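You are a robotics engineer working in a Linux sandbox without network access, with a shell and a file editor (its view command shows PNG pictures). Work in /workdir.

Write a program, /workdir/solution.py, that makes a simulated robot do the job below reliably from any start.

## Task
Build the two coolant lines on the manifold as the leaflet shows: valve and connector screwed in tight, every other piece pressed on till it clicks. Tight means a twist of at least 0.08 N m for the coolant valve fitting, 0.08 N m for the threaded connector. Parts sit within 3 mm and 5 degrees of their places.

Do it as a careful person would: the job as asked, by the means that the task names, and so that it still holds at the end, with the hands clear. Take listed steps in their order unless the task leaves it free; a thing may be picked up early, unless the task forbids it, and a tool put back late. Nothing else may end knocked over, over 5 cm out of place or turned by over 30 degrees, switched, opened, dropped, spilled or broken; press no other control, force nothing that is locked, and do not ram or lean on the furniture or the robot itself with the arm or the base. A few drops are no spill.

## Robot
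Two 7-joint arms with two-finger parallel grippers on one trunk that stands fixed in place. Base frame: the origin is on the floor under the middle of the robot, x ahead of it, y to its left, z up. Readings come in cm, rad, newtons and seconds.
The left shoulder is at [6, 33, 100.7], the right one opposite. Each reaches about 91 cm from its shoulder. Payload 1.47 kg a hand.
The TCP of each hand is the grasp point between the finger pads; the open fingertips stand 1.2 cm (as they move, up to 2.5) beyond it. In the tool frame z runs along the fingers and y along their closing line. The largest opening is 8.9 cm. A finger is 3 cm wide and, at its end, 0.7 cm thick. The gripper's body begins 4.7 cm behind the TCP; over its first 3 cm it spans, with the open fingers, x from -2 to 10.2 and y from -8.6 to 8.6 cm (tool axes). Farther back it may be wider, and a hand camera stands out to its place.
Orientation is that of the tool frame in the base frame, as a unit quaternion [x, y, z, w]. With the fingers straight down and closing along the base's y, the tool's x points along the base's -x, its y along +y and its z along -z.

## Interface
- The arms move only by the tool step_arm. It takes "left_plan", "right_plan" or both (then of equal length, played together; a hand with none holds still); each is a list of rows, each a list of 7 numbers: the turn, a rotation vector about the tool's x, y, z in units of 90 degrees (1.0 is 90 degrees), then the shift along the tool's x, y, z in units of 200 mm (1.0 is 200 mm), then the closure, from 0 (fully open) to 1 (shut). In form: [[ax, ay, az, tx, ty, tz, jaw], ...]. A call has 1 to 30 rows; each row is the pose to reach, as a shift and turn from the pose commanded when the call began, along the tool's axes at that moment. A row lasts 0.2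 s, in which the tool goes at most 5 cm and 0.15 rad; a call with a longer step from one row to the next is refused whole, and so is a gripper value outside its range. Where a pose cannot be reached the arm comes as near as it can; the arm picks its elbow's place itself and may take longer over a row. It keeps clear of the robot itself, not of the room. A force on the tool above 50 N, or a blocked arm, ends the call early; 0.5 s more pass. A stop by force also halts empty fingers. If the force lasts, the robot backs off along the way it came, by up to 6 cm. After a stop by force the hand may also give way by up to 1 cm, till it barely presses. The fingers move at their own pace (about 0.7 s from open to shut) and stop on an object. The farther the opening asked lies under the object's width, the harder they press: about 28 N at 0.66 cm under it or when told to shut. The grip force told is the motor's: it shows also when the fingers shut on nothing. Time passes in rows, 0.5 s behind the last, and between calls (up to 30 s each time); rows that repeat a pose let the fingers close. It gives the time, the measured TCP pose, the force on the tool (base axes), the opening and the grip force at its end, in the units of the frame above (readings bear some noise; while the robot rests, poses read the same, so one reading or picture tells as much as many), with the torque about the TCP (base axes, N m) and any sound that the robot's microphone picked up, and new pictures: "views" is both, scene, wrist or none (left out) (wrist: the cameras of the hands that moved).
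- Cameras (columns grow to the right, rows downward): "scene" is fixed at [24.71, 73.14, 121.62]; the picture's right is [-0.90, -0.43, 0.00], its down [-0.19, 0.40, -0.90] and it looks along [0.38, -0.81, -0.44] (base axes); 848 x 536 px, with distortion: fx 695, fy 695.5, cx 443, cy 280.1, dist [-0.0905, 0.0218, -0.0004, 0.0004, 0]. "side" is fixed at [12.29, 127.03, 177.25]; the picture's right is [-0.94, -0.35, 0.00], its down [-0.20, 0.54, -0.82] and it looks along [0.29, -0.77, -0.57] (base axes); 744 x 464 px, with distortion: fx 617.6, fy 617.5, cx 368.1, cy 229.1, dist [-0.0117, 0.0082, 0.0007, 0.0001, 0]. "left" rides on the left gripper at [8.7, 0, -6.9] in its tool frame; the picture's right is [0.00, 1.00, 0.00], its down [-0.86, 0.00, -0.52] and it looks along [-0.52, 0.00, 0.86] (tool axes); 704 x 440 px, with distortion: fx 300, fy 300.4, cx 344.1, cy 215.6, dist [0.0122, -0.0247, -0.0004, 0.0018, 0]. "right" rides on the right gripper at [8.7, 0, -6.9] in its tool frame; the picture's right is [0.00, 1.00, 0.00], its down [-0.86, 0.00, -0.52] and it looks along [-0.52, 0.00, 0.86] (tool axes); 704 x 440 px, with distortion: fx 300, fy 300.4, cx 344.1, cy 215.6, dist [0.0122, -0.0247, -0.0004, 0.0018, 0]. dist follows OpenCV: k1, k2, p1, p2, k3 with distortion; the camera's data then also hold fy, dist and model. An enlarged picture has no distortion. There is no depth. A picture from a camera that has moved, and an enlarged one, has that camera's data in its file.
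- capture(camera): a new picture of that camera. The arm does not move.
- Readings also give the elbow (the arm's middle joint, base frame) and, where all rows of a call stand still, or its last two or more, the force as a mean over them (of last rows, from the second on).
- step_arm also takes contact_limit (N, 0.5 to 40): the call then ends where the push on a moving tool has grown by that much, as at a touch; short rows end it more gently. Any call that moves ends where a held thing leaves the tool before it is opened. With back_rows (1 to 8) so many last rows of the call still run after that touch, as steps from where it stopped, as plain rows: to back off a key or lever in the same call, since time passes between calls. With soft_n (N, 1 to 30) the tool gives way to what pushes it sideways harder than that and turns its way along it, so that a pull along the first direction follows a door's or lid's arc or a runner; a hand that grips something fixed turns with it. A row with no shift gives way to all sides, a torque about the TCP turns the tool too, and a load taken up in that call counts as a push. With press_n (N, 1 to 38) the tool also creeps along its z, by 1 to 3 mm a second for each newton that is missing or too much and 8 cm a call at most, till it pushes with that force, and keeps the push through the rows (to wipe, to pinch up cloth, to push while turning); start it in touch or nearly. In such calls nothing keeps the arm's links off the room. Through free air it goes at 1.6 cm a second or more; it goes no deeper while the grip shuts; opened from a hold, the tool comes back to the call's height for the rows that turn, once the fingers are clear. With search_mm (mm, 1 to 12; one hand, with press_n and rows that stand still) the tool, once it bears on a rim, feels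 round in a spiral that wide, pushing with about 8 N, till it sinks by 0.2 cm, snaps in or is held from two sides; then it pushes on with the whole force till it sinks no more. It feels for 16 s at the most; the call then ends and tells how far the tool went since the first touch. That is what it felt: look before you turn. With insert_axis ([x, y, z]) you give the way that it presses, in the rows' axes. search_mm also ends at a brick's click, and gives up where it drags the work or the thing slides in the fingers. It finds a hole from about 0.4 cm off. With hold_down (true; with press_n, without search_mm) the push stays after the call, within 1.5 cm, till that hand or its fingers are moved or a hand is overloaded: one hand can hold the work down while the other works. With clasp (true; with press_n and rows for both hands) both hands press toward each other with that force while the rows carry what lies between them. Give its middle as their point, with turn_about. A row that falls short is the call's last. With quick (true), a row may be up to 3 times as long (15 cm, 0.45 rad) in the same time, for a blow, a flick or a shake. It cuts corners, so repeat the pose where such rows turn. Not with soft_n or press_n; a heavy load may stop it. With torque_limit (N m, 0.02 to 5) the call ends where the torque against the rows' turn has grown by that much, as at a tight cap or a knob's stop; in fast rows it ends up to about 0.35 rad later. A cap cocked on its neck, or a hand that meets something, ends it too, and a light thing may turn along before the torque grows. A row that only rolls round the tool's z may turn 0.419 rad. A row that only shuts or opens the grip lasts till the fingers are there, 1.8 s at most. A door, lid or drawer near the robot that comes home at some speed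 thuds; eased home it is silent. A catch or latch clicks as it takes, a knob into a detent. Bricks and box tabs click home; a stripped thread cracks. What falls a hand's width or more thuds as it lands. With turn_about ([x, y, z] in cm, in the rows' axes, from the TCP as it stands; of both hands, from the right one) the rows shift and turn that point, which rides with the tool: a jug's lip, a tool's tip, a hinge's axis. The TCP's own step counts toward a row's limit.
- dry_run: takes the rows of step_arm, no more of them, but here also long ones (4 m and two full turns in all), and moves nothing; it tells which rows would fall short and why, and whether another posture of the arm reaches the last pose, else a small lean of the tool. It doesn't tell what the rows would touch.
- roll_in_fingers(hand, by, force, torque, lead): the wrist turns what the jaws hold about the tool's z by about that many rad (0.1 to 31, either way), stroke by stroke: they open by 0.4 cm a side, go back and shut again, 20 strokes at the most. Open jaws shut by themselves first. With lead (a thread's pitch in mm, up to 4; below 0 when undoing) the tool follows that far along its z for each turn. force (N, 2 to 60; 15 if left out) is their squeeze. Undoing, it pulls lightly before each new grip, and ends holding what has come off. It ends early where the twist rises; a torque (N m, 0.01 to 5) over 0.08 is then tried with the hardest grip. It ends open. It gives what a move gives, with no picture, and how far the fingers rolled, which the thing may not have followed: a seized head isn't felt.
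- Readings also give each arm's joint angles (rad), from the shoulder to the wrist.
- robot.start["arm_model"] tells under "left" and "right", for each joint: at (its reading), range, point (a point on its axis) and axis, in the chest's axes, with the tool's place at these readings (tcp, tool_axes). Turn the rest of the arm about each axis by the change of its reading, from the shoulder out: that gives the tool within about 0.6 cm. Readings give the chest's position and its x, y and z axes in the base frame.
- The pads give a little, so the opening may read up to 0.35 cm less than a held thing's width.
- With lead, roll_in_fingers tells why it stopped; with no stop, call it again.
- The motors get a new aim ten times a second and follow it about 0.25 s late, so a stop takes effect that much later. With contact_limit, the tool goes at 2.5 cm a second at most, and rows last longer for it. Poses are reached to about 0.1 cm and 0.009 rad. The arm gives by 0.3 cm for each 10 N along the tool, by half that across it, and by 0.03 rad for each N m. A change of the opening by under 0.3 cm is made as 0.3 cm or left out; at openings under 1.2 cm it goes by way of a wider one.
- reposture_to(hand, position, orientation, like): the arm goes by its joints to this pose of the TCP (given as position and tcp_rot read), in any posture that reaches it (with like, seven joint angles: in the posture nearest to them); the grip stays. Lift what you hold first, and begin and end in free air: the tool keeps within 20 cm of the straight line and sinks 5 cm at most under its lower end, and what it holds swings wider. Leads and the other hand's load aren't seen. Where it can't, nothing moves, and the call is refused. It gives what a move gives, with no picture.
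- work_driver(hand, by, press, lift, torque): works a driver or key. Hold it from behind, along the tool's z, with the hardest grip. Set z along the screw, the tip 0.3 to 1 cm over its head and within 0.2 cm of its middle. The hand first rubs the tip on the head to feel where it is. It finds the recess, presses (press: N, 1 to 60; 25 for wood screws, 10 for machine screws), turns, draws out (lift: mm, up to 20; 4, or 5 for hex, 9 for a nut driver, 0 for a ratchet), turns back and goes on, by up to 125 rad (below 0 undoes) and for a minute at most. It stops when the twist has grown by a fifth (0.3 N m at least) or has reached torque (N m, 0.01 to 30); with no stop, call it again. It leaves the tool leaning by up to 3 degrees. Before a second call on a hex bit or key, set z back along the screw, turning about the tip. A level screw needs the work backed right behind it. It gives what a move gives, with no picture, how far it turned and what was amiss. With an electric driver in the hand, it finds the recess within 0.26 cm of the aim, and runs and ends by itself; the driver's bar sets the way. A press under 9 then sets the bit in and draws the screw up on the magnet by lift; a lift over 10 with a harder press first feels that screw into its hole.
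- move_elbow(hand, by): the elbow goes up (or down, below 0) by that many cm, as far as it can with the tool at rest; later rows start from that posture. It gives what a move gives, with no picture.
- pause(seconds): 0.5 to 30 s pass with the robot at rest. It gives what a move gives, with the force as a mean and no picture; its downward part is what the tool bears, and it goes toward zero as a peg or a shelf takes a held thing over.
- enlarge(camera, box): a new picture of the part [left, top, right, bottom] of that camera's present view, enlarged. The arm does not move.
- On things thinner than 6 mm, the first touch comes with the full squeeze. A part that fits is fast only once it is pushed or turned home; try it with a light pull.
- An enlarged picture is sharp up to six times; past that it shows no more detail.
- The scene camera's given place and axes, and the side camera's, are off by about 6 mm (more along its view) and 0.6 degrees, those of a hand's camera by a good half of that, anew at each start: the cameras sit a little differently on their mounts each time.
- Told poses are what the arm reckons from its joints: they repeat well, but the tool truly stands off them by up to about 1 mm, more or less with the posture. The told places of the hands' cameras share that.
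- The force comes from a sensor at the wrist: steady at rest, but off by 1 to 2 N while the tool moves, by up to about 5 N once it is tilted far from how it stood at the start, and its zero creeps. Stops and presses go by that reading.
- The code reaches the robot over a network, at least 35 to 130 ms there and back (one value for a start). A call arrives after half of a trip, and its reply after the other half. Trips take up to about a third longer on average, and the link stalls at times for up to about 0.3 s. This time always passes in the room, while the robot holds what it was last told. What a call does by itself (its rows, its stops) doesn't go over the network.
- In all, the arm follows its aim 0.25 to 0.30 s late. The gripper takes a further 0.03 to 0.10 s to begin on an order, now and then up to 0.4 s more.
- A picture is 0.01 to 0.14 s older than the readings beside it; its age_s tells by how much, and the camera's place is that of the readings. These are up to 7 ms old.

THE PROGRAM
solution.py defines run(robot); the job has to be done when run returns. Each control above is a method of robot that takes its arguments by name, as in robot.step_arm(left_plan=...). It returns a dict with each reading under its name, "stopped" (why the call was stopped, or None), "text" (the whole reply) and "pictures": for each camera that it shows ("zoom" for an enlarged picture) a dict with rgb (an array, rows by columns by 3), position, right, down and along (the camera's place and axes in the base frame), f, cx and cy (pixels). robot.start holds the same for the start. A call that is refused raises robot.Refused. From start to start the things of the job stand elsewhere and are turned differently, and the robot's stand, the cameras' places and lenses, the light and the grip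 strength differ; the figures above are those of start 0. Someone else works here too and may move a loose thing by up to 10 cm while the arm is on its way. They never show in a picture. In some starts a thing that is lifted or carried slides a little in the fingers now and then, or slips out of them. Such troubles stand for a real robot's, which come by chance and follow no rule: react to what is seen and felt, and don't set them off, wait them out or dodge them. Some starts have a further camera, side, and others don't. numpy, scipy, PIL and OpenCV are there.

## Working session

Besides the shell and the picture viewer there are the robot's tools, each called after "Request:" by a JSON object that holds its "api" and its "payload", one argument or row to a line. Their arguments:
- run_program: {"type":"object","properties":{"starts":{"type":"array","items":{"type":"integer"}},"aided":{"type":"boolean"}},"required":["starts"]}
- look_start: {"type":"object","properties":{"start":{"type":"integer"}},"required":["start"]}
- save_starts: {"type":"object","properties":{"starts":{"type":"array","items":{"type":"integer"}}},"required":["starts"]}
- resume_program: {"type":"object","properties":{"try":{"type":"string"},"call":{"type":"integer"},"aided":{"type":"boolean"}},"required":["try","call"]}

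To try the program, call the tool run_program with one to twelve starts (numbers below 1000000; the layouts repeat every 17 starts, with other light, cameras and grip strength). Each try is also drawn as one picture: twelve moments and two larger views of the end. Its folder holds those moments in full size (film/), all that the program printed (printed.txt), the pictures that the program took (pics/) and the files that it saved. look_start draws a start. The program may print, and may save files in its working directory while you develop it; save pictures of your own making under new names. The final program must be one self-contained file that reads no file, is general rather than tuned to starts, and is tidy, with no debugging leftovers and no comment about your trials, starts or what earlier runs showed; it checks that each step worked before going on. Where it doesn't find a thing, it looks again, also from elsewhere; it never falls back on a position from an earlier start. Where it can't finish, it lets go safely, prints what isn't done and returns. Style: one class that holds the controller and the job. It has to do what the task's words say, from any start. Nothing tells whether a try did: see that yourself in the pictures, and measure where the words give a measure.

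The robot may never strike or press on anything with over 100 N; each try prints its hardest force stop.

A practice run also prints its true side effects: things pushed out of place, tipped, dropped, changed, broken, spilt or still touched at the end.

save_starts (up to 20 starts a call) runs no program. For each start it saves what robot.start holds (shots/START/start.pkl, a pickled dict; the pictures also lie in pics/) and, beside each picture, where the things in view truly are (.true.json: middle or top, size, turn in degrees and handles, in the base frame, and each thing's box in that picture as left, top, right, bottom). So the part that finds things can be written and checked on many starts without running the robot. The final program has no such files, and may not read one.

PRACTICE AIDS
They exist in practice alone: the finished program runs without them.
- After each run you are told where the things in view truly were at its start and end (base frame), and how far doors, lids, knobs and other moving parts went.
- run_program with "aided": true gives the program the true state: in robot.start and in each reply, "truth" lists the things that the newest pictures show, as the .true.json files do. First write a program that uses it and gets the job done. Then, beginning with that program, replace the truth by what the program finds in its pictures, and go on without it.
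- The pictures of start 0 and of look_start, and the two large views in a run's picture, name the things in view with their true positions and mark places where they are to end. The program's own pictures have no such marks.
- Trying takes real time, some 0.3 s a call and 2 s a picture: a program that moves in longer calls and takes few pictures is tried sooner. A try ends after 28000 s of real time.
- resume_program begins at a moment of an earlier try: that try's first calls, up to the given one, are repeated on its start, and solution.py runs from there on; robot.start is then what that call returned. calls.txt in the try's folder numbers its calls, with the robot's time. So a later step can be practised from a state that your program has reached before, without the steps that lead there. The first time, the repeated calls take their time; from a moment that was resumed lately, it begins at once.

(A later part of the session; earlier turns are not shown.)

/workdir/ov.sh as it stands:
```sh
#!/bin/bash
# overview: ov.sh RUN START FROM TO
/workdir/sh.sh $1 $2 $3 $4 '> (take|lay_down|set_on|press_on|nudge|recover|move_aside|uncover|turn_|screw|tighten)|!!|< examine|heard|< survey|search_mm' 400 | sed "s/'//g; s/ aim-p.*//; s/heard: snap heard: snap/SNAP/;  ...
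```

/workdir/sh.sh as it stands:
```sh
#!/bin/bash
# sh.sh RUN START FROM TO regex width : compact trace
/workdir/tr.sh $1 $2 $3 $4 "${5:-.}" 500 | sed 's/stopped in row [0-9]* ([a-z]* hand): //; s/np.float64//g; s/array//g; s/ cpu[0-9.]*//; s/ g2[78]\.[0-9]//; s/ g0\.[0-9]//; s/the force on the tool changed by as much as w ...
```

View /workdir/runs/072_start93/film.png

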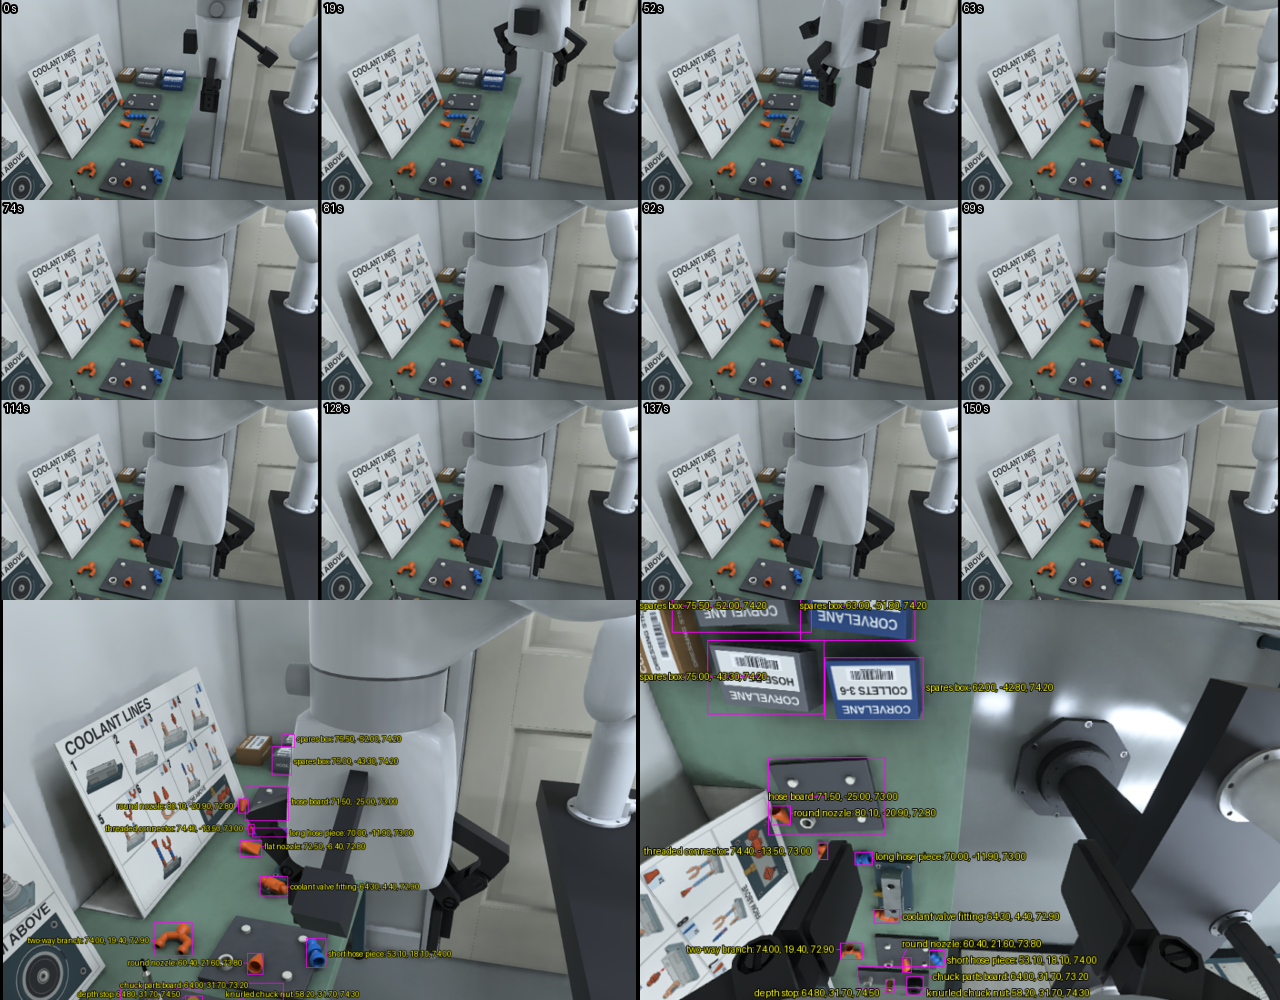

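```bash
cd /workdir && sed -n '285,432p' src/g_class.py
```

```text
            return np.array([room.min(), (room - 7 * (freedom(arm, joints) < 0.07)).min()])

        arm, ends = self.arms[hand], np.array([begin, end])
        tools = self.arm_places(hand, ends)[0]
        arm_rooms = np.minimum(-1, rooms(ends) - 0.5) - slack
        hand_room = min(1.5, self.hand_room(hand, tools).min() - 0.3) - slack / 2
        least_bend = min(arm.straight + 0.26, begin[3] - 0.01) - slack
        for places, shares in self.courses(hand, begin, end, hand_room):
            way = in_strides(arm, homing(arm, begin, end, carry(self.bench[hand], places), shares))[1:]
            taken = self.arm_places(hand, way)[0]
            if (max(apart(taken[-1], tools[1])) < 0.03 and self.hand_room(hand, taken).min() > hand_room
                    and way[:, 3].min() > least_bend and all(rooms(way) > arm_rooms)):
                yield way

    def route(self, hand, begin, end):
        """A clear way into about a posture, with the wrist bent the same way or no more awkwardly; or None."""
        for way in islice(self.routes(hand, begin, end), 5):
            off, (taken, meant) = abs(way[-1] - end), strain(self.arms[hand], np.array([way[-1], end]))
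            if off[:4].max() < 1.2 and (off[4:].max() < 1.5 or taken < meant + 1):
                return way
        return None

    def waypoints(self, hand, joints):
        """Postures by way of which an arm may get to one that it cannot go to directly."""
        halfway = self.arm_places(hand, (self.joints(hand) + joints) / 2)[0]
        tools = [self.above(hand, tool, least) for tool, least in ((self.tool(hand), 0), (halfway, 0), (halfway, 8))]
        for pitch, ahead, beside in product((0.5, 0.0, 1.0), (-9, 2), (0.5, 0.0, 0.9)):
            tools.append(pose(rot_y(-pitch) @ TOOL_DOWN, (ahead, beside * self.shoulder(hand)[1], 27)))
        return [found.joints for found in (self.posture(hand, tool, joints) for tool in tools) if found]

    def way_to(self, hand, joints, tried):
        """A route to a posture, or else to a waypoint not yet tried from which there is one; with its goal.

        Failing that, any way will do that gets the tool there or to a waypoint, also a narrower one.
        """
        here = self.joints(hand)
        way = self.route(hand, here, joints)
        if way is not None:
            return way, joints
        vias = [via for via in self.waypoints(hand, joints) if abs(via - [here, *tried]).max(1).min() > 0.2]
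        for via in vias:
            way = next(self.routes(hand, here, via), None)
            if way is not None and self.route(hand, self.swivel(hand, way[-1], via)[1], joints) is not None:
                return way, via
        for goal, slack in product([joints, *vias], (0.0, 2.0)):
            way = next(self.routes(hand, here, goal, slack), None)
            if way is not None:
                return way, goal
        raise Setback("no clear way for the arm")

    def travel(self, hand, joints):
        """Takes the arm to a posture through free air."""
        tried = []
        for _ in range(7):
            way, goal = self.way_to(hand, joints, tried)
            if self.go_along(hand, way):
                self.bring_elbow(hand, goal)
                if goal is joints:
                    return
                tried.append(goal)
        raise Setback("the arm does not take the posture")

    def go_along(self, hand, way):
        """Leads the tool as these postures would, and tells whether the arm has kept to them to the end."""
        effort = np.cumsum(np.where(freedom(self.arms[hand], way) < 0.13, 4, 1))
        for piece in np.split(way, 1 + np.flatnonzero(np.diff(effort * (effort[-1] // 13 + 1) // (effort[-1] + 1)))):
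            tools = forward(self.arms[hand], piece)[0]
            steps = inverse(self.aim[hand]) @ tools
            reply = self.rows(hand, np.hstack([rot_vector(steps[:, :3, :3]), steps[:, :3, 3]]))
            distance, angle = apart(self.told(hand), tools[-1])
            self.aim[hand] = self.told(hand) if distance > 0.25 or angle > 0.03 else self.aim[hand]
            if reply["stopped"] or distance > 1 or angle > 0.1:
                raise Setback(f"the arm did not get through: {reply['stopped'] or 'it fell short'}")
            if abs(self.joints(hand) - piece[-1]).max() > 0.25:
                return False
        return True

    def swivel(self, hand, joints, goal):
        """How far the elbow can be raised, with the tool at rest, toward where a goal has it; and the posture then."""
        arm = self.arms[hand]
        way = steer(arm, np.linspace(joints, goal, 8), forward(arm, joints)[0][None])
        heights = forward(arm, way)[1][:, 0, 2]
        end = heights.argmax() or -1
        clear = self.arm_room(hand, way).min() > min(-1.5, self.arm_room(hand, joints) - 0.5)
        lift = heights[end] - heights[0]
        return (lift, way[end]) if clear and abs(lift) > 0.6 else (0.0, joints)

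    def bring_elbow(self, hand, goal):
        lift = self.swivel(hand, self.joints(hand), goal)[0]
        if lift:
            self.call("move_elbow", hand=hand, by=float(lift))

    def above(self, hand, tool, least):
        """A tool pose raised till hand and load pass over everything."""
        return shifted(tool, max(least, 1.8 - self.hand_room(hand, tool)) * Z)

    def hover(self, hand, tool, near, least):
        found = (self.posture(hand, self.above(hand, tool, least), near)
                 or self.posture(hand, self.above(hand, tool, 2.0), near))
        if found is None:
            raise Setback("the arm cannot get above the place")
        self.travel(hand, found.joints)

    def rise(self, hand, least):
        self.move_freely(hand, self.above(hand, self.tool(hand), least))

    def rest_posture(self, hand):
        """A posture out of the other arm's way: before the own shoulder, with the hand's camera turned outward."""
        shoulder, plans = self.arms[hand].shoulder, []
        side = np.sign(shoulder[1])
        for ahead, outward, spin in product((36, 41, 46, 51), (8, 4, 0, -5, -10), (1.5, 0.8, 0)):
            place = shoulder[0] + ahead, shoulder[1] + side * outward, self.bench[hand][2, 3] + 33
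            tool = inverse(self.bench[hand]) @ pose(rot_z(side * spin) @ TOOL_DOWN, place)
            found = self.posture(hand, tool, terrain=self.terrain)
            if found:
                room = min(4, self.arm_room(hand, found.joints, self.terrain))
                plans.append((0.5 * found.cost + 0.1 * (ahead - outward) - 0.5 * spin - 0.3 * room, found.joints))
        return min(plans, key=lambda plan: plan[0])[1] if plans else self.joints(hand)

    def rest(self, hand):
        if max(apart(self.told(hand), forward(self.arms[hand], self.resting[hand])[0])) > 0.5:
            self.travel(hand, self.resting[hand])

    def use(self, hand):
        if self.active != hand:
            self.rest(HANDS[hand == "left"])
            self.active = hand

    # ------------------------------------------------------------ looking

    def vantages(self, hand, target, distance):
        """Postures from which the hand's camera sees a target clear of the fingers."""
        self.use(hand)
        self.grip(hand, WIDEST)
        outward = target - self.shoulder(hand)
        found = []
        for heading, pitch, spin in product((np.arctan2(outward[1], outward[0]), 0.0, 0.7, -0.7),
                                            np.radians([0, 20, 40, 60, 80]), np.radians(np.arange(0, 360, 45))):
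            turn = rot_z(heading) @ rot_y(-pitch) @ TOOL_DOWN @ rot_z(spin)
            sight = turn @ CAMERA[:3, :3] @ unit([0, -0.25, 1])
            tool = pose(turn, target - distance * sight - turn @ CAMERA[:3, 3])
            spot = sight[2] < -0.45 and self.hand_room(hand, tool) > 1.5 and self.posture(hand, tool, self.joints(hand))
            if spot:
                hidden = headroom(self.terrain.fingers[2], target - np.arange(3, distance, 0.3)[:, None] * sight) < 0
                found.append(Record(joints=spot.joints, cost=spot.cost + 2 * hidden, sight=sight, turn=turn))
        return found

    def go_to_vantage(self, hand, spots, dislike):
```

```bash
cd /workdir && cat runs/072_start93/trace.txt | cut -c1-230 | head -150; cat runs/072_start93/calls.txt | sed -n '25,72p' | cut -c1-200
```

```text
[1]    step l {'contact_limit': 8} p[ 39.84  23.59 105.68] F[ 0.  -0.1 -0.1] Tz0.0 w8.88 g0.1   aim-p[ 0.01 -0.02 -0.03] n5 q[ 0.56 -0.45 -0.23  2.2  -0.1   1.38 -2.37]
[3]    step r {'contact_limit': 8} p[ 29.03 -51.17 108.75] F[ 0.2 -0.1 -0.2] Tz0.0 w8.88 g0.1   aim-p[-0.01 -0.02  0.03] n5 q[-0.67 -0.62  0.    2.25 -0.    1.52  2.07]
[5]    step l {'contact_limit': 8} p[ 39.79  23.55 107.15] F[-0.2 -0.4 -0.3] Tz-0.01 w8.88 g0.1   aim-p[0.05 0.05 0.03] n5 q[ 0.48 -0.44 -0.17  2.16 -0.07  1.42 -1.99]
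[7]    step r {'contact_limit': 8} p[ 29.06 -51.12 110.2 ] F[0.1 0.  0. ] Tz0.0 w8.88 g0.0   aim-p[-0.03 -0.05  0.05] n5 q[-0.57 -0.62 -0.07  2.2  -0.04  1.55  1.72]
[9]    step l {'contact_limit': 8} p[ 39.77  23.58 108.69] F[ 0.1 -0.2  0. ] Tz0.0 w8.88 g0.1   aim-p[ 0.03 -0.02 -0.04] n5 q[ 0.41 -0.44 -0.11  2.12 -0.05  1.46 -1.62]
[11]    step r {'contact_limit': 8} p[ 29.01 -51.13 110.51] F[-0.4  1.   0.2] Tz-0.11 w8.88 g0.0 stopped in row 3 (right hand): TOUCH  aim-p[0. 0. 0.] n5 q[-0.55 -0.62 -0.08  2.19 -0.04  1.56  1.65]
[13]    step l {'contact_limit': 8} p[ 39.74  23.62 110.22] F[-0.2  0.   0. ] Tz0.0 w8.88 g0.1   aim-p[ 0.04 -0.04 -0.04] n5 q[ 0.34 -0.43 -0.05  2.07 -0.02  1.5  -1.24]
[15]    step r {'contact_limit': 8} p[ 28.92 -50.98 110.58] F[-0.1  0.1  0.1] Tz0.01 w8.88 g0.1 stopped in row 2 (right hand): TOUCH  aim-p[0. 0. 0.] n5 q[-0.55 -0.63 -0.08  2.2  -0.05  1.56  1.62]
[16] > calibrate_hand right
[19]    go l n29  p[-95.34  -9.01  33.  ] q[-0.35 -0.38  0.11  2.25  0.04  1.27  1.24] dq0.01
[20]    step r  p[ -6.06 -35.08  41.16] F[-0.38  0.16  0.1 ] Tz-0.01 w8.88 g0.0   aim-p[ 0.02 -0.    0.02] n2 q[-0.54 -0.63 -0.08  2.2  -0.05  1.56  1.62]
[21]    step r  p[ -6.06 -35.08  41.16] F[-0.3   0.04  0.1 ] Tz-0.01 w8.88 g0.0   aim-p[ 0.02 -0.    0.02] n2 q[-0.54 -0.63 -0.08  2.2  -0.05  1.56  1.62]
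[22]    step r  p[ -6.06 -35.08  41.16] F[-0.38  0.16  0.  ] Tz-0.01 w8.88 g0.0   aim-p[ 0.02 -0.    0.02] n2 q[-0.54 -0.63 -0.08  2.2  -0.05  1.56  1.62]
[24]    go r n17  p[-7.22 -0.01 17.2 ] q[-0.23  0.45  0.15  1.78 -0.52  0.9   1.65] dq0.02
[28]    go r n29  p[-3.38 -0.   11.24] q[-0.36  0.63  0.35  1.78 -1.16  0.99 -1.  ] dq0.01
[30]    step r  p[-3.11 -0.23 14.02] F[ 0.08 -0.82 -0.5 ] Tz0.06 w8.88 g0.0   aim-p[0.21 0.01 0.17] n11 q[-0.5   0.49  0.35  1.88 -0.8   0.7  -0.33]
[31]    step r  p[-2.27 -0.59 14.19] F[-0.74 -0.9  -1.  ] Tz-0.01 w8.88 g0.0   aim-p[-0.    0.05 -0.01] n12 q[-0.62  0.43  0.33  2.03 -0.34  0.36  0.45]
[32]    step r  p[-2.62 -0.27 14.61] F[-13.2    8.67   1.1 ] Tz0.09 w8.88 g0.0   aim-p[ 1.03 -0.6  -0.42] n12 q[-0.55  0.4   0.29  2.17  0.23  0.05  1.17]
[32] !! Setback: the arm did not get through: it fell short.
[33]    step r {'contact_limit': 15} p[-2.83 -0.48 14.9 ] F[-13.74   7.74  -5.3 ] Tz-0.02 w8.88 g0.0   aim-p[0.21 0.21 0.71] n2 q[-0.6   0.39  0.34  2.18  0.25  0.07  1.15]
[33] > calibrate_hand right
[34]    step r  p[-2.83 -0.48 14.91] F[-13.64   7.73  -5.2 ] Tz-0.02 w8.88 g0.1   aim-p[0.21 0.21 0.7 ] n2 q[-0.6   0.39  0.34  2.18  0.25  0.07  1.15]
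[35]    step r  p[-2.83 -0.48 14.91] F[-13.61   7.92  -5.2 ] Tz-0.01 w8.88 g0.1   aim-p[0.21 0.21 0.7 ] n2 q[-0.6   0.39  0.34  2.18  0.25  0.07  1.15]
[36]    step r  p[-2.83 -0.47 14.91] F[-13.61   7.92  -5.1 ] Tz-0.01 w8.88 g0.1   aim-p[0.21 0.2  0.7 ] n2 q[-0.61  0.39  0.34  2.18  0.25  0.07  1.15]
[37]    step r  p[-1.42 -3.93 15.74] F[-0.4  -0.65 -1.4 ] Tz-0.02 w8.88 g0.0   aim-p[-1.04  0.62  0.39] n10 q[-0.89  0.34  0.54  2.21 -0.13  0.2   0.41]
[37] !! Setback: the arm did not get through: it fell short.
[38]    step r {'contact_limit': 15} p[-1.53 -3.96 16.74] F[-0.93 -0.88 -1.3 ] Tz-0.05 w8.88 g0.0   aim-p[ 0.1   0.03 -0.  ] n2 q[-0.91  0.32  0.56  2.21 -0.11  0.23  0.4 ]
[38] > calibrate_hand right
[39]    step r  p[-1.53 -3.96 16.73] F[-1.   -0.66 -1.2 ] Tz-0.05 w8.88 g0.0   aim-p[0.1  0.03 0.01] n2 q[-0.91  0.32  0.56  2.21 -0.11  0.23  0.4 ]
[40]    step r  p[-1.53 -3.96 16.73] F[-1.   -0.66 -1.3 ] Tz-0.05 w8.88 g0.0   aim-p[0.1  0.03 0.01] n2 q[-0.91  0.32  0.56  2.21 -0.11  0.23  0.4 ]
[41]    step r  p[-1.53 -3.96 16.73] F[-1.02 -0.76 -1.3 ] Tz-0.05 w8.88 g0.1   aim-p[0.1  0.03 0.01] n2 q[-0.91  0.32  0.56  2.21 -0.11  0.23  0.4 ]
[43]    go r n17  p[-4.88 -1.05 18.04] q[-0.65  0.49  0.6   1.78 -0.75  0.98 -0.61] dq0.01
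[44]    elbow 0.4 moved0.06 q[-0.53  0.46  0.45  1.79 -0.67  0.94 -0.65] dq0.48
[48]    go r n30  p[-2.34  2.77 11.14] q[-0.24  0.72 -0.03  1.49  0.02  0.93  2.03] dq0.03
[51]    go r n13  p[-0.72 -1.32 10.24] q[-0.65  0.6   0.51  2.19  0.72 -0.42  2.35] dq0.02
[53]    step r  p[-0.64 -1.31 13.08] F[-1.1  -0.65 -1.3 ] Tz-0.08 w8.88 g0.1   aim-p[0.01 0.01 0.04] n9 q[-0.85  0.48  0.54  2.15  0.26  0.08  1.76]
[54]    step r  p[-3.3  -1.54 14.85] F[-35.15 -12.51  -9.8 ] Tz-2.58 w8.88 g0.1   aim-p[2.68 0.28 1.1 ] n10 q[-0.85  0.44  0.56  2.04 -0.23  0.42  1.23]
[54] !! Setback: the arm did not get through: it fell short.
[55]    step r {'contact_limit': 15} p[-3.53 -1.76 15.18] F[-32.45  -7.85 -14.3 ] Tz-1.9 w8.88 g0.0   aim-p[0.23 0.22 0.67] n2 q[-0.9   0.45  0.62  2.03 -0.23  0.47  1.21]
[55] > calibrate_hand right
[56]    step r  p[-3.53 -1.75 15.19] F[-32.55  -7.83 -14.5 ] Tz-1.93 w8.88 g0.0   aim-p[0.23 0.21 0.66] n2 q[-0.9   0.45  0.62  2.03 -0.23  0.47  1.21]
[57]    step r  p[-3.53 -1.74 15.19] F[-32.66  -7.92 -14.5 ] Tz-1.93 w8.88 g0.1   aim-p[0.23 0.2  0.66] n2 q[-0.9   0.45  0.62  2.03 -0.23  0.47  1.21]
[58]    step r  p[-3.53 -1.74 15.19] F[-32.76  -7.91 -14.6 ] Tz-1.93 w8.88 g0.0   aim-p[0.23 0.2  0.66] n2 q[-0.9   0.45  0.62  2.03 -0.23  0.47  1.21]
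[59]    step r  p[-2.11 -0.59 17.51] F[-0.86 -0.38 -0.6 ] Tz0.0 w8.88 g0.0 stops so far: 1, the hardest at 50 N stopped in row 5 (right hand): the force on the tool passed its limit at 50 N (the readings are from after the stop)  
[59] !! Setback: the arm did not get through: stopped in row 5 (right hand): the force on the tool passed its limit at 50 N (the readings are from after the stop); the commanded pose is now the measured one.
[60]    step r {'contact_limit': 15} p[-2.27 -0.65 18.43] F[-2.45 -0.15 -1.3 ] Tz0.04 w8.88 g0.0 stops so far: 1, the hardest at 50 N  aim-p[0.16 0.06 0.08] n2 q[-0.78  0.52  0.58  1.72 -0.35  0.9   1.07]
[60] > calibrate_hand right
[61]    step r  p[-2.28 -0.68 18.49] F[-1.7   0.14 -1.2 ] Tz0.04 w8.88 g0.0 stops so far: 1, the hardest at 50 N  aim-p[0.16 0.09 0.02] n2 q[-0.78  0.52  0.58  1.72 -0.34  0.9   1.07]
[62]    step r  p[-2.28 -0.68 18.5 ] F[-1.32 -0.01 -0.8 ] Tz0.03 w8.88 g0.0 stops so far: 1, the hardest at 50 N  aim-p[0.16 0.09 0.01] n2 q[-0.78  0.52  0.58  1.72 -0.34  0.91  1.07]
[63]    step r  p[-2.28 -0.68 18.5 ] F[-1.32 -0.01 -0.4 ] Tz0.03 w8.88 g0.0 stops so far: 1, the hardest at 50 N  aim-p[0.16 0.09 0.01] n2 q[-0.78  0.52  0.58  1.72 -0.34  0.91  1.07]
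[64]    step r  p[-1.85 -0.41 19.29] F[ 0.13  0.18 -0.2 ] Tz0.01 w8.88 g0.1 the right forearm leant on something, up to 58 N hardest press of base, trunk or arm so far: 58 N stops so far: 2, the hardest at 50 N stopped in row 9 (r
[64] !! Setback: the arm did not get through: stopped in row 9 (right hand): the arm was blocked (forearm on something outside); the commanded pose is now the measured one.
[65]    step r {'contact_limit': 15} p[-1.89 -0.45 20.25] F[-0.33 -0.16  0.  ] Tz0.0 w8.88 g0.0 hardest press of base, trunk or arm so far: 58 N stops so far: 2, the hardest at 50 N  aim-p[0.04 0.04 0.04] n2 q[-0.81  0.55  0.63  1
[65] > calibrate_hand right
[66]    step r  p[-1.89 -0.45 20.24] F[-0.44 -0.24 -0.2 ] Tz0.0 w8.88 g0.0 hardest press of base, trunk or arm so far: 58 N stops so far: 2, the hardest at 50 N  aim-p[0.04 0.04 0.05] n2 q[-0.81  0.55  0.63  1.63 -0.35  1.02  0.25
[67]    step r  p[-1.89 -0.45 20.25] F[-0.41 -0.04 -0.2 ] Tz0.0 w8.88 g0.0 hardest press of base, trunk or arm so far: 58 N stops so far: 2, the hardest at 50 N  aim-p[0.04 0.04 0.04] n2 q[-0.81  0.55  0.63  1.63 -0.35  1.02  0.25
[68]    step r  p[-1.89 -0.45 20.25] F[-0.23 -0.17 -0.2 ] Tz0.0 w8.88 g0.0 hardest press of base, trunk or arm so far: 58 N stops so far: 2, the hardest at 50 N  aim-p[0.04 0.04 0.04] n2 q[-0.81  0.55  0.63  1.63 -0.35  1.02  0.25
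[69]    step r  p[-1.29 -0.13 20.48] F[-0.3   0.04  0.1 ] Tz0.01 w8.88 g0.1 the right forearm leant on something, up to 58 N hardest press of base, trunk or arm so far: 58 N stops so far: 3, the hardest at 50 N stopped in row 9 (r
[69] !! Setback: the arm did not get through: stopped in row 9 (right hand): the arm was blocked (forearm on something outside); the commanded pose is now the measured one.
[71]    go r n18  p[-12.58 -10.79  33.  ] q[-0.62 -0.05  0.43  1.93  0.02  1.25  1.31] dq0.05
[71] !! Not done: valve, connector, short hose, branch, round nozzle, round nozzle, long hose, flat nozzle
25 65.9 s enlarge
26 68.7 s step_arm
27 71.4 s step_arm
28 74.0 s step_arm
29 74.1 s enlarge
30 77.8 s step_arm
31 80.9 s step_arm
32 83.9 s step_arm
33 85.2 s step_arm
34 86.2 s step_arm
35 87.5 s step_arm
36 88.7 s step_arm
37 91.8 s step_arm
38 93.1 s step_arm
39 94.1 s step_arm
40 95.4 s step_arm
41 96.7 s step_arm
42 99.3 s step_arm
43 101.7 s step_arm
44 102.8 s move_elbow
45 102.9 s enlarge
46 106.1 s step_arm
47 108.8 s step_arm
48 111.5 s step_arm
49 111.6 s enlarge
50 113.6 s step_arm
51 115.8 s step_arm
52 115.9 s enlarge
53 118.7 s step_arm
54 121.3 s step_arm
55 122.6 s step_arm
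56 123.6 s step_arm
57 125.0 s step_arm
58 126.2 s step_arm
59 128.0 s step_arm
60 129.3 s step_arm
61 130.3 s step_arm
62 131.7 s step_arm
63 132.9 s step_arm
64 136.6 s step_arm
65 137.8 s step_arm
66 138.9 s step_arm
67 140.3 s step_arm
68 141.6 s step_arm
69 145.0 s step_arm
70 147.5 s step_arm
71 150.0 s step_arm
```

```bash
cd /workdir && ./ov.sh 72 99 850 1000 200 | head -90; cat st.py | head -60; cat dbg.py | head -120
```

```text
[859] > set_on branch
[884] < examine branch {high: 0.149, twist: 0.026
[884] > press_on branch
[896] s r p[0.05 -3.53 12.91] F[-8.6 -3.89 22.3] Tz0.05 w1.12 SNAP
[907] < examine branch {high: 0.106, twist: 0.011
[907] > take round nozzle
[929] > set_on round nozzle
[957] s l p[-1.3 -6.82 13.62] F[-2.5 1.09 19.2] Tz-0.22 w1.96 SNAP
[969] < examine round nozzle {high: 0.048, twist: 0.0
[969] > press_on round nozzle
[969] !! Setback: the arm cannot get above the place.
[969] > recover 
from an import *
exec(open('dbg.py').read())
def load(run,s,n):
    c=CoolantLines(Mock(start(s%17),globals())); _load(c,log(run,s)['states'][n]); return c

# ---- development harness
import pickle,time,traceback
STOP=None; TRIES=6; RESUME=None; EXP=None
import io,zlib
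_SH={x.name:x for x in(VALVE,CONNECTOR,SHORT_HOSE,LONG_HOSE,BRANCH,ROUND_NOZZLE,FLAT_NOZZLE)}
_KEYS=('step','white','mount','bench','opening','aim','hands','active','ends','lane','resting','steps','loose','held','ground','clicks','state','idle')
class _P(pickle.Pickler):
    def persistent_id(s,o):
        if o is Record: return 'Record'
        return o.name if isinstance(o,Record) and hasattr(o,'skin') else None
class _U(pickle.Unpickler):
    def persistent_load(s,n): return Record if n=='Record' else _SH[n]
def _save(s):
    d={k:getattr(s,k) for k in _KEYS}; d['state']={k:v for k,v in d['state'].items() if k not in('pictures','text')}
    b=io.BytesIO(); _P(b).dump(d); return zlib.compress(b.getvalue(),1)
def _load(s,b):
    for k,v in _U(io.BytesIO(zlib.decompress(b))).load().items(): setattr(s,k,v)
    s.remap()
    for st in s.steps:
        if not hasattr(st,'fast'): st.fast=st.done

def tell(s,tag,name):
    import builtins
    h=s.active; s.N[0]+=1; T=s.robot.capture(camera=h)['truth']
    m=f"{tag} {[(t['name'][:5],*t['centre'],t['yaw'],t['tilt']) for t in T if any(n in t['name'] for n in name.split()) and t['centre'][2]>75.5]} w{s.width(h)} F{s.borne(h)}"
    builtins.print(m); s.LOG('TRUTH '+m)
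def _wrap(s,name,show=None):
    f=getattr(s,name)
    def g(*a,**k):
        t=time.process_time(); d=' '.join(x.shape.name if hasattr(x,'shape') and hasattr(x.shape,'name') else x for x in a if isinstance(x,str) or isinstance(x,Record))
        name=='lies_ready' or s.LOG(f"> {name} {d}"); s.tag.append(name)
        if name not in('close_views','lies_ready'): s.STATES[s.N[0]]=_save(s)
        try: r=f(*a,**k)
        finally: s.tag.pop()
        if show: s.LOG(f"< {name} {d} {show(r)} cpu{time.process_time()-t:.1f}")
        return r
    setattr(s,name,g)
def run(robot):
    np.set_printoptions(precision=2,suppress=True,linewidth=200)
    if RESUME: robot.start['pictures']={h:robot.capture(camera=h)['pictures'][h] for h in HANDS}
    s=CoolantLines(robot); pics=[]; lines=[]; s.tag=['top']; N=[0]; snaps=[]
    s.STATES={}; s.N=N
    s.LOG=lambda m: lines.append(f"[{N[0]}] {m}")
    raw=s.call
    def call(c,**k):
        N[0]+=1
        try: r=raw(c,**k)
        except Setback:
            s.LOG(f"refused {c} {k} from {s.joints(k.get('hand','left'))}"); raise
        h=k.get('hand') or k.get('camera') or ('left' if 'left_plan' in k else 'right')
        if c=='enlarge':
            p=dict(r['pictures']['zoom']); p['rgb']=cv2.imencode('.jpg',p['rgb'][:,:,::-1],[1,97,cv2.IMWRITE_JPEG_SAMPLING_FACTOR,0x111111])[1]
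            p.update(hand=h,tag='/'.join(s.tag[1:]),w=s.width(h),bench=s.bench[h],mount=s.mount[h],white=s.white[h],n=N[0],tool=s.tool(h),truth=r.get('truth'),
                     parts=[(q.shape.name,q.frame.copy()) for q in s.loose+s.built()],held=s.held and (s.held.part.shape.name,s.held.pose.copy())); pics.append(p)
        elif c!='capture':
            ex=[l for l in r['text'].splitlines() if not l.startswith(('left','right','clock','chest'))]
            s.LOG(f"   {c[:4]} {h[0]} { {a:b for a,b in k.items() if a in('contact_limit','press_n','search_mm','torque_limit')} or ''} p{s.tool(h)[:3,3]} F{np.array(r[h+'_ft_force'])@s.bench[h][:3,:3]} Tz{r[h+'_ft_torque'][2]} w{s.width(h)} g{r[h+'_gripper_force']} {' '.join(ex).replace('the force on the tool changed by as much as was asked','TOUCH').split('; the commanded pose')[0][:230]} {' '.join(l for l in ex if 'heard' in l)}")
        return r
    s.call=call
    rr=s.rows
    def rows(h,steps,**o):
        r=rr(h,steps,**o); e=inverse(s.bench[h])@s.aim[h]; lines[-1]+=f" aim-p{(e-s.tool(h))[:3,3]} n{len(steps)} q{s.joints(h)}"; return r
    s.rows=rows
    ga=s.go_along
    def go_along(h,way):
        k=len(lines); ok=ga(h,way); lines[k:]=[f"[{N[0]}]    go {h[0]} n{len(way)} {'' if ok else 'STRAYED'} p{s.tool(h)[:3,3]} q{s.joints(h)} dq{abs(s.joints(h)-way[-1]).max():.2f}"]; return ok
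    s.go_along=go_along
    be=s.bring_elbow
    def bring_elbow(h,J):
        k=len(lines); z=s.state[h+'_elbow'][2]; p=s.tool(h); be(h,J)
        if len(lines)>k: lines[k:]=[f"[{N[0]}]    elbow {s.state[h+'_elbow'][2]-z:.1f} moved{length((p-s.tool(h))[:3,3]):.2f} q{s.joints(h)} dq{abs(s.joints(h)-J).max():.2f}"]
    s.bring_elbow=bring_elbow
    P=lambda p: p and f"{p.hand} merit{p.merit:.2f} val{p.value:.2f} w{p.width:.2f} d{p.depth:.2f} z{p.tool[:3,2]} axis{p.held[:3,2]} foot{p.held[:3,3]}"
    for n in('drag','gather','aim_branch','nudge','move_aside','uncover','turn_valve_on','take','lay_down','set_on','screw_in','tighten','turn_in_port','press_on','recover','close_views','carry_out'): _wrap(s,n)
    _wrap(s,'calibrate_hand',lambda r:[(h,s.bench[h][:3,3]) for h in s.hands])
    def sv(r): snaps.append((s.ground,[(q.shape.name,q.frame.copy()) for q in s.loose],dict(s.bench),s.lane,list(s.hands))); return [(q.shape.name[:3],round(q.score,2)) for q in s.loose]
    _wrap(s,'survey',sv); _wrap(s,'lies_ready')
    _wrap(s,'check_hold',lambda r:f"axis{s.held.pose[:3,2]} x{s.held.pose[:3,0]} foot{s.held.pose[:3,3]}")
    _wrap(s,'examine',lambda r:{k:round(float(v),3) for k,v in vars(r).items()})
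    for n in('fitting_pinch','moving_pinch'):
        def mk(f,n=n):
            def g(*a):
                r=f(*a)
                if s.tag[-1]!='lies_ready': s.LOG(f"  {n} {P(r)}")
                return r
            return g
        setattr(s,n,mk(getattr(s,n)))
    import builtins
    globals()['print']=lambda *a:(s.LOG('!! '+' '.join(map(str,a))),builtins.print(f'[{N[0]}]',*a))
    globals()['ATTEMPTS']=TRIES
    if STOP is not None:
        class Halt(BaseException): pass
        f=s.carry_out
        def co(step):
            if s.steps.index(step)>=STOP: raise Halt()
            f(step)
        s.carry_out=co
    try:
        if RESUME:
            import base64
            _load(s,base64.b64decode(RESUME[1])); N[0]=(globals().get("AT") or RESUME[0])+2
            if EXP: EXP(s,robot)
            else: s.build(); s.withdraw()
        else: s.run()
    except BaseException as e:
        if type(e).__name__!='Halt': builtins.print(traceback.format_exc()[-900:])
    builtins.print('calls',N[0],'clock',round(s.state['clock']),'cpu',round(time.process_time()))
    open('trace.txt','w').write('\n'.join(lines)); pickle.dump(dict(pics=pics,snaps=snaps,states=s.STATES),open('log.pkl','wb'))
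```

```bash
cd /workdir && ls runs/072_start93/pics | head -40; grep -n "def find_manifold" -B60 -A75 src/*.py | cut -d- -f3- | cut -c1-125
```

```text
000_left.json
000_left.png
000_right.json
000_right.png
000_scene.json
000_scene.png
000_side.json
000_side.png
002_left.json
002_left.png
004_right.json
004_right.png
007_left.json
007_left.png
009_right.json
009_right.png
012_left.json
012_left.png
014_right.json
014_right.png
016_left.json
016_left.png
018_right.json
018_right.png
030_zoom.json
030_zoom.png
036_zoom.json
036_zoom.png
056_zoom.json
056_zoom.png
061_zoom.json
061_zoom.png
065_zoom.json
065_zoom.png


def project(view, points):
    seen = carry(view.to_camera, points)
    return view.centre + view.focal * seen[..., :2] / np.maximum(seen[..., 2:], 0.5)


def rays(view, pixels):
    """The directions in which pixels look, with a depth of one."""
    flat = (np.asarray(pixels, float) - view.centre) / view.focal
    return np.concatenate([flat, np.ones_like(flat[..., :1])], -1) @ view.to_camera[:3, :3]


def on_level(view, pixels, height):
    ray = rays(view, pixels)
    return view.eye + ray * (height - view.eye[2]) / np.minimum(ray[..., 2:], -1e-3)


def sample(view, image, points):
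    """An image's values where a grid of points appears in it; zero outside."""
    at = project(view, points).astype(np.float32)
    return cv2.remap(np.asarray(image, np.float32), at[..., 0], at[..., 1], cv2.INTER_LINEAR)


def mounted(view, mount):
    """Sets a view's camera from its told pose and the mount's error: a turn and a shift."""
    camera = view.told @ pose(rot(mount[:3]), mount[3:6])
    view.eye, view.to_camera = camera[:3, 3], inverse(camera)
    return view


def make_view(picture, white, mount, opening, bench):
    rgb, focal, centre = picture["rgb"], picture["f"], np.array([picture["cx"], picture["cy"]])
    if "dist" in picture:
        lens = np.array([[focal, 0, centre[0]], [0, focal, centre[1]], [0, 0, 1]])
        rgb = cv2.undistort(rgb, lens, np.array(picture["dist"], float))
    axes = rot(rot_vector(np.array([picture["right"], picture["down"], picture["along"]]).T))
    view = mounted(Record(rgb=(rgb / white).astype(np.float32), told=inverse(bench) @ pose(axes, picture["position"]),
                          focal=focal, centre=centre, glare=(rgb.max(-1) > 248) & (rgb.min(-1) > 80), paints={}), mount)
    view.soft = cv2.GaussianBlur(view.rgb, (0, 0), 0.9)
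    hidden = np.zeros(rgb.shape[:2], np.uint8)
    side, tip = opening / 2, fingertip(opening)
    for sign in (1, -1):
        for low, high in (((-1.8, side - 0.25, tip - 4.5), (1.8, side + 1.5, tip + 0.3)),
                          ((-1.8, side - 0.25, -5), (1.8, side + 3.5, tip - 3.7))):
            corners = carry(view.told @ inverse(CAMERA), np.array(list(product(*zip(low, high)))) * [1, sign, 1])
            cv2.fillConvexPoly(hidden, cv2.convexHull(project(view, corners).astype(np.int32)), 1)
    view.open = hidden == 0
    return view


# ---------------------------------------------------------------- the manifold

BASE_HALF, BASE_TOP = (3.5, 7.0), 1.2
BLOCK_HALF, BLOCK_TOP = (1.7, 5.5), 3.6
INLET_REACH = 3.9
PORTS, PORT_RADIUS = np.array([(0, 3.6, BLOCK_TOP), (0, -3.6, BLOCK_TOP)]), 0.68
SCREWS = np.array([(x, y, 1.25) for x in (-2.7, 2.7) for y in (-6.1, 6.1)])


src/b_view.py:93:def find_manifold(views, near=None):
    """The bench frame that best shows a steel block on a teal base on the green bench, and how well it does.

    With a frame given as near, that one is only made more exact.
    """
    def outline(half, height):
        points = box_points((-half[0], -half[1], -9), (half[0], half[1], 9), 1.5)
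        return points[points[:, 2] == 0] + height * Z

    marks = [box_points((-1.3, -5.1, BLOCK_TOP), (1.3, 5.1, BLOCK_TOP), 1.5), outline((3.0, 6.6), BASE_TOP),
             outline((4.4, 7.9), 0)]
    maps = [[cv2.GaussianBlur((mask & view.open).astype(np.float32), (0, 0), 1)
             for mask in (is_grey(view.soft, 85, 300), is_teal(view.soft), is_bench(view.soft))] for view in views]

    def best_of(frames):
        score = 1.0
        for i, weight in enumerate((0.5, 0.25, 0.25)):
            points = carry(frames, marks[i])
            score = score * (sum(sample(view, images[i], points).mean(1) for view, images in zip(views, maps))
                             / (sum(sample(view, view.open, points).mean(1) for view in views) + 0.3)) ** weight
        return score.max(), frames[score.argmax()]

    found = [] if near is None else [best_of(near[None])]
    for view, (steel, teal, _) in zip(views, maps if near is None else ()):
        spots = np.argwhere((steel[::3, ::3] > 0.8) & (cv2.blur(teal, (41, 41))[::3, ::3] > 0.12))[:, ::-1] * 3
        spots = spots[::len(spots) // 200 + 1]
        for height in np.arange(61, 90, 4.0) if len(spots) else ():
            places = on_level(view, spots, height + BLOCK_TOP) - BLOCK_TOP * Z
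            headings = np.arctan2(places[:, 1], places[:, 0]) + np.radians(np.arange(-80, 81, 10))[:, None]
            found.append(best_of(pose(rot_z(headings), places).reshape(-1, 4, 4)))
    if not found:
        return None, 0.0
    score, best = max(found, key=lambda entry: entry[0])
    steps = np.array(list(product(range(-2, 3), range(-2, 3), range(-2, 3), (-1, 0, 1))))
    for size in (1.6, 0.8, 0.4, 0.2):
        score, best = best_of(pose(rot_z(0.07 * size * steps[:, 3]) @ best[:3, :3], best[:3, 3] + size * steps[:, :3]))
    return best, score


def squared_to_edge(views, bench):
    """A rough bench frame, turned about its origin till its y runs along the bench's front edge."""
    strip = np.stack(np.meshgrid(np.arange(-24, -5, 0.25), np.arange(-30.0, 50.0), [0.0]), -1)[:, :, 0]
    maps = [(is_bench(view.soft) & view.open, view.open) for view in views]

    def sharpness(frame):
        total = 0.0
        for view, images in zip(views, maps):
            green, seen = (sample(view, image, carry(frame, strip)) for image in images)
            total += ((green[:, 3:] - green[:, :-3]) * seen[:, :-3]).sum(0).max()
        return total

    return max(bench @ pose(rot_z(np.radians(np.arange(-12, 12.1, 0.5)))), key=sharpness)


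def find_marks(view, bench, reach):
    """The manifold's screws and ports in a view, as pairs of a bench-frame point and a pixel."""
    step = 0.035
    ticks = step * np.arange(-int((reach + 0.9) / step), int((reach + 0.9) / step) + 1)
    patch = np.stack(np.meshgrid(ticks, ticks, [0.0]), -1)[:, :, 0]
    radius = np.hypot(*np.meshgrid(*[step * np.arange(-24, 25)] * 2))
    screw = np.interp(radius, [0.19, 0.25, 0.42, 0.48], [-0.5, 1, 1, 0])[7:-7, 7:-7].astype(np.float32)
    rim = np.exp(-((radius - PORT_RADIUS) / 0.05) ** 2).astype(np.float32)
    marks = []
    for point in np.vstack([SCREWS, PORTS]):
        grid = carry(bench, point + patch)
        image = sample(view, view.rgb.mean(-1), grid)
        if point[2] == BLOCK_TOP:
            image = cv2.GaussianBlur(image, (0, 0), 0.8)
            image = np.minimum(np.hypot(*np.gradient(image)), 4).astype(np.float32)
        template = rim if point[2] == BLOCK_TOP else screw
        match = cv2.matchTemplate(image, template, cv2.TM_CCOEFF_NORMED)
        _, best, _, (column, row) = cv2.minMaxLoc(match)
        place = grid[row + len(template) // 2, column + len(template) // 2]
        if best > (0.4 if point[2] == BLOCK_TOP else 0.72) and sample(view, view.open, place[None, None])[0, 0] > 0.9:
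            marks.append((point, project(view, place)))
    return marks
```

Request:
{"api": "save_starts", "payload": {
  "starts": [93]
}}

```text
shots/93: start.pkl, pics/000_scene.true.json, pics/000_right.true.json, pics/000_left.true.json, pics/000_side.true.json
```

```bash
cd /workdir && cat src/b_view.py | sed -n '1,140p'; cat an.py | head -70; ls *.py
```

```text
# ---------------------------------------------------------------- pictures

BENCH_GREEN = np.array([85.9, 100, 87.5], np.float32)


def white_of(view):
    """The camera's colour cast and brightness: roughly from the black of the fingers, then from the bench's green."""
    fingers = view.soft[~view.open]
    white = np.median(fingers[fingers.mean(1) < np.percentile(fingers.mean(1), 30)], 0)
    pixels = cv2.GaussianBlur(view.rgb, (0, 0), 1.5)[view.open][::5]
    pixels = pixels[pixels.mean(1) > 50]
    for _ in range(4):
        seen = pixels / white / BENCH_GREEN
        off = np.ptp(seen, axis=1) / seen.mean(1)
        bench = pixels[off <= max(0.08, np.percentile(off, 3))]
        white = np.median(bench / bench[:, 1:2], 0) * np.median(bench[:, 1]) / BENCH_GREEN
    return white


def is_bench(rgb):
    r, g, b = np.moveaxis(rgb, -1, 0)
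    return (g > 1.075 * r) & (g > 1.055 * b) & (g < 1.4 * r)


def is_teal(rgb):
    r, g, b = np.moveaxis(rgb, -1, 0)
    return (b > 1.2 * r) & (g > 1.1 * r) & (b > g) & (b < 1.35 * g)


def is_grey(rgb, darkest, lightest):
    light = rgb.mean(-1)
    return (np.ptp(rgb, axis=-1) < 0.1 * light + 3) & (light > darkest) & (light < lightest) & ~is_bench(rgb)


def project(view, points):
    seen = carry(view.to_camera, points)
    return view.centre + view.focal * seen[..., :2] / np.maximum(seen[..., 2:], 0.5)


def rays(view, pixels):
    """The directions in which pixels look, with a depth of one."""
    flat = (np.asarray(pixels, float) - view.centre) / view.focal
    return np.concatenate([flat, np.ones_like(flat[..., :1])], -1) @ view.to_camera[:3, :3]


def on_level(view, pixels, height):
    ray = rays(view, pixels)
    return view.eye + ray * (height - view.eye[2]) / np.minimum(ray[..., 2:], -1e-3)


def sample(view, image, points):
    """An image's values where a grid of points appears in it; zero outside."""
    at = project(view, points).astype(np.float32)
    return cv2.remap(np.asarray(image, np.float32), at[..., 0], at[..., 1], cv2.INTER_LINEAR)


def mounted(view, mount):
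    """Sets a view's camera from its told pose and the mount's error: a turn and a shift."""
    camera = view.told @ pose(rot(mount[:3]), mount[3:6])
    view.eye, view.to_camera = camera[:3, 3], inverse(camera)
    return view


def make_view(picture, white, mount, opening, bench):
    rgb, focal, centre = picture["rgb"], picture["f"], np.array([picture["cx"], picture["cy"]])
    if "dist" in picture:
        lens = np.array([[focal, 0, centre[0]], [0, focal, centre[1]], [0, 0, 1]])
        rgb = cv2.undistort(rgb, lens, np.array(picture["dist"], float))
    axes = rot(rot_vector(np.array([picture["right"], picture["down"], picture["along"]]).T))
    view = mounted(Record(rgb=(rgb / white).astype(np.float32), told=inverse(bench) @ pose(axes, picture["position"]),
                          focal=focal, centre=centre, glare=(rgb.max(-1) > 248) & (rgb.min(-1) > 80), paints={}), mount)
    view.soft = cv2.GaussianBlur(view.rgb, (0, 0), 0.9)
    hidden = np.zeros(rgb.shape[:2], np.uint8)
    side, tip = opening / 2, fingertip(opening)
    for sign in (1, -1):
        for low, high in (((-1.8, side - 0.25, tip - 4.5), (1.8, side + 1.5, tip + 0.3)),
                          ((-1.8, side - 0.25, -5), (1.8, side + 3.5, tip - 3.7))):
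            corners = carry(view.told @ inverse(CAMERA), np.array(list(product(*zip(low, high)))) * [1, sign, 1])
            cv2.fillConvexPoly(hidden, cv2.convexHull(project(view, corners).astype(np.int32)), 1)
    view.open = hidden == 0
    return view


# ---------------------------------------------------------------- the manifold

BASE_HALF, BASE_TOP = (3.5, 7.0), 1.2
BLOCK_HALF, BLOCK_TOP = (1.7, 5.5), 3.6
INLET_REACH = 3.9
PORTS, PORT_RADIUS = np.array([(0, 3.6, BLOCK_TOP), (0, -3.6, BLOCK_TOP)]), 0.68
SCREWS = np.array([(x, y, 1.25) for x in (-2.7, 2.7) for y in (-6.1, 6.1)])


def find_manifold(views, near=None):
    """The bench frame that best shows a steel block on a teal base on the green bench, and how well it does.

    With a frame given as near, that one is only made more exact.
    """
    def outline(half, height):
        points = box_points((-half[0], -half[1], -9), (half[0], half[1], 9), 1.5)
        return points[points[:, 2] == 0] + height * Z

    marks = [box_points((-1.3, -5.1, BLOCK_TOP), (1.3, 5.1, BLOCK_TOP), 1.5), outline((3.0, 6.6), BASE_TOP),
             outline((4.4, 7.9), 0)]
    maps = [[cv2.GaussianBlur((mask & view.open).astype(np.float32), (0, 0), 1)
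             for mask in (is_grey(view.soft, 85, 300), is_teal(view.soft), is_bench(view.soft))] for view in views]

    def best_of(frames):
        score = 1.0
        for i, weight in enumerate((0.5, 0.25, 0.25)):
            points = carry(frames, marks[i])
            score = score * (sum(sample(view, images[i], points).mean(1) for view, images in zip(views, maps))
                             / (sum(sample(view, view.open, points).mean(1) for view in views) + 0.3)) ** weight
        return score.max(), frames[score.argmax()]

    found = [] if near is None else [best_of(near[None])]
    for view, (steel, teal, _) in zip(views, maps if near is None else ()):
        spots = np.argwhere((steel[::3, ::3] > 0.8) & (cv2.blur(teal, (41, 41))[::3, ::3] > 0.12))[:, ::-1] * 3
        spots = spots[::len(spots) // 200 + 1]
        for height in np.arange(61, 90, 4.0) if len(spots) else ():
            places = on_level(view, spots, height + BLOCK_TOP) - BLOCK_TOP * Z
            headings = np.arctan2(places[:, 1], places[:, 0]) + np.radians(np.arange(-80, 81, 10))[:, None]
            found.append(best_of(pose(rot_z(headings), places).reshape(-1, 4, 4)))
    if not found:
        return None, 0.0
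    score, best = max(found, key=lambda entry: entry[0])
    steps = np.array(list(product(range(-2, 3), range(-2, 3), range(-2, 3), (-1, 0, 1))))
    for size in (1.6, 0.8, 0.4, 0.2):
        score, best = best_of(pose(rot_z(0.07 * size * steps[:, 3]) @ best[:3, :3], best[:3, 3] + size * steps[:, :3]))
    return best, score


def squared_to_edge(views, bench):
    """A rough bench frame, turned about its origin till its y runs along the bench's front edge."""
    strip = np.stack(np.meshgrid(np.arange(-24, -5, 0.25), np.arange(-30.0, 50.0), [0.0]), -1)[:, :, 0]
    maps = [(is_bench(view.soft) & view.open, view.open) for view in views]

    def sharpness(frame):
        total = 0.0
        for view, images in zip(views, maps):
            green, seen = (sample(view, image, carry(frame, strip)) for image in images)
from dev import *
exec(src('src/[a-f]*.py')); exec(src('src/g*.py'))
ALLS=[VALVE,CONNECTOR,SHORT_HOSE,LONG_HOSE,BRANCH,ROUND_NOZZLE,ROUND_NOZZLE,FLAT_NOZZLE]; SH={s.name:s for s in ALLS}
def V(p):
    q=dict(p); q['rgb']=cv2.imdecode(p['rgb'],1)[:,:,::-1]; v=make_view(q,p['white'],p['mount'],p['w'],p['bench']); v.p=p; return v
def parts_of(L): return [Record(shape=SH[n],frame=f) for n,f in L]
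def hshow(H):
    im=cv2.applyColorMap((np.sqrt(np.clip(H,0,12)/12)*255).astype(np.uint8),cv2.COLORMAP_TURBO); im[H<0]=0
    return im[70:280][::-1,::-1]
def draw(v,parts=None):
    im=np.clip(v.rgb*1.6,0,255).astype(np.uint8)[:,:,::-1].copy()
    if parts is None:
        parts=parts_of(v.p['parts'])
        if v.p['held']: parts.append(Record(shape=SH[v.p['held'][0]],frame=v.p['tool']@v.p['held'][1]))
    for p in parts:
        for cc in cv2.findContours(covered(v,[p]),cv2.RETR_LIST,1)[0]: cv2.polylines(im,[cc],True,(255,255,255),1)
    return im
def show(run,s,idx,cols=3,w=500):
    P=log(run,s)['pics']; mont([draw(V(P[i])) for i in idx],cols,w,labels=[f"{i} c{P[i]['n']} {P[i]['tag'][-28:]}" for i in idx])
def listing(run,s):
    print(' '.join(f"{i}:c{p['n']}:{p['tag'].split('/')[-1][:6]}" for i,p in enumerate(log(run,s)['pics']) if p['tag'] not in('survey','calibrate_hand')))
if __name__=='__main__':
    a=sys.argv
    if len(a)==3: listing(int(a[1]),int(a[2]))
    else: show(int(a[1]),int(a[2]),eval(a[3]),*map(int,a[4:]))
an.py
c1.py
dbg.py
dev.py
e1.py
e10.py
e11.py
e12.py
e13.py
e14.py
e15.py
e16.py
e17.py
e18.py
e19.py
e2.py
e20.py
e21.py
e22.py
e23.py
e24.py
e25.py
e26.py
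e27.py
e3.py
e4.py
e5.py
e6.py
e7.py
e8.py
e9.py
ed.py
kin0.py
kin1.py
mapv.py
mont.py
rect.py
sim.py
solution.py
st.py
t1.py
t10.py
t11.py
t12.py
t13.py
t14.py
t15.py
t16.py
t17.py
t18.py
t19.py
t2.py
t20.py
t21.py
t22.py
t23.py
t24.py
t25.py
t26.py
t27.py
t28.py
t3.py
t30.py
t31.py
t32.py
t33.py
t34.py
t35.py
t36.py
t37.py
t4.py
t5.py
t6.py
t7.py
t8.py
t9.py
tr.py
u1.py
u10.py
u11.py
u12.py
u13.py
u14.py
u15.py
u16.py
u17.py
u18.py
u19.py
u2.py
u20.py
u3.py
u4.py
u5.py
u6.py
u7.py
u8.py
u9.py
w1.py
w10.py
w11.py
w12.py
w2.py
w3.py
w4.py
w5.py
w6.py
w7.py
w8.py
w9.py
x1.py
x2.py
x3.py
x4.py
x5.py
x6.py
x7.py
xlib.py
y1.py
y10.py
y11.py
y12.py
y13.py
y14.py
y15.py
y2.py
y3.py
y4.py
y5.py
y6.py
y7.py
y8.py
y9.py
```

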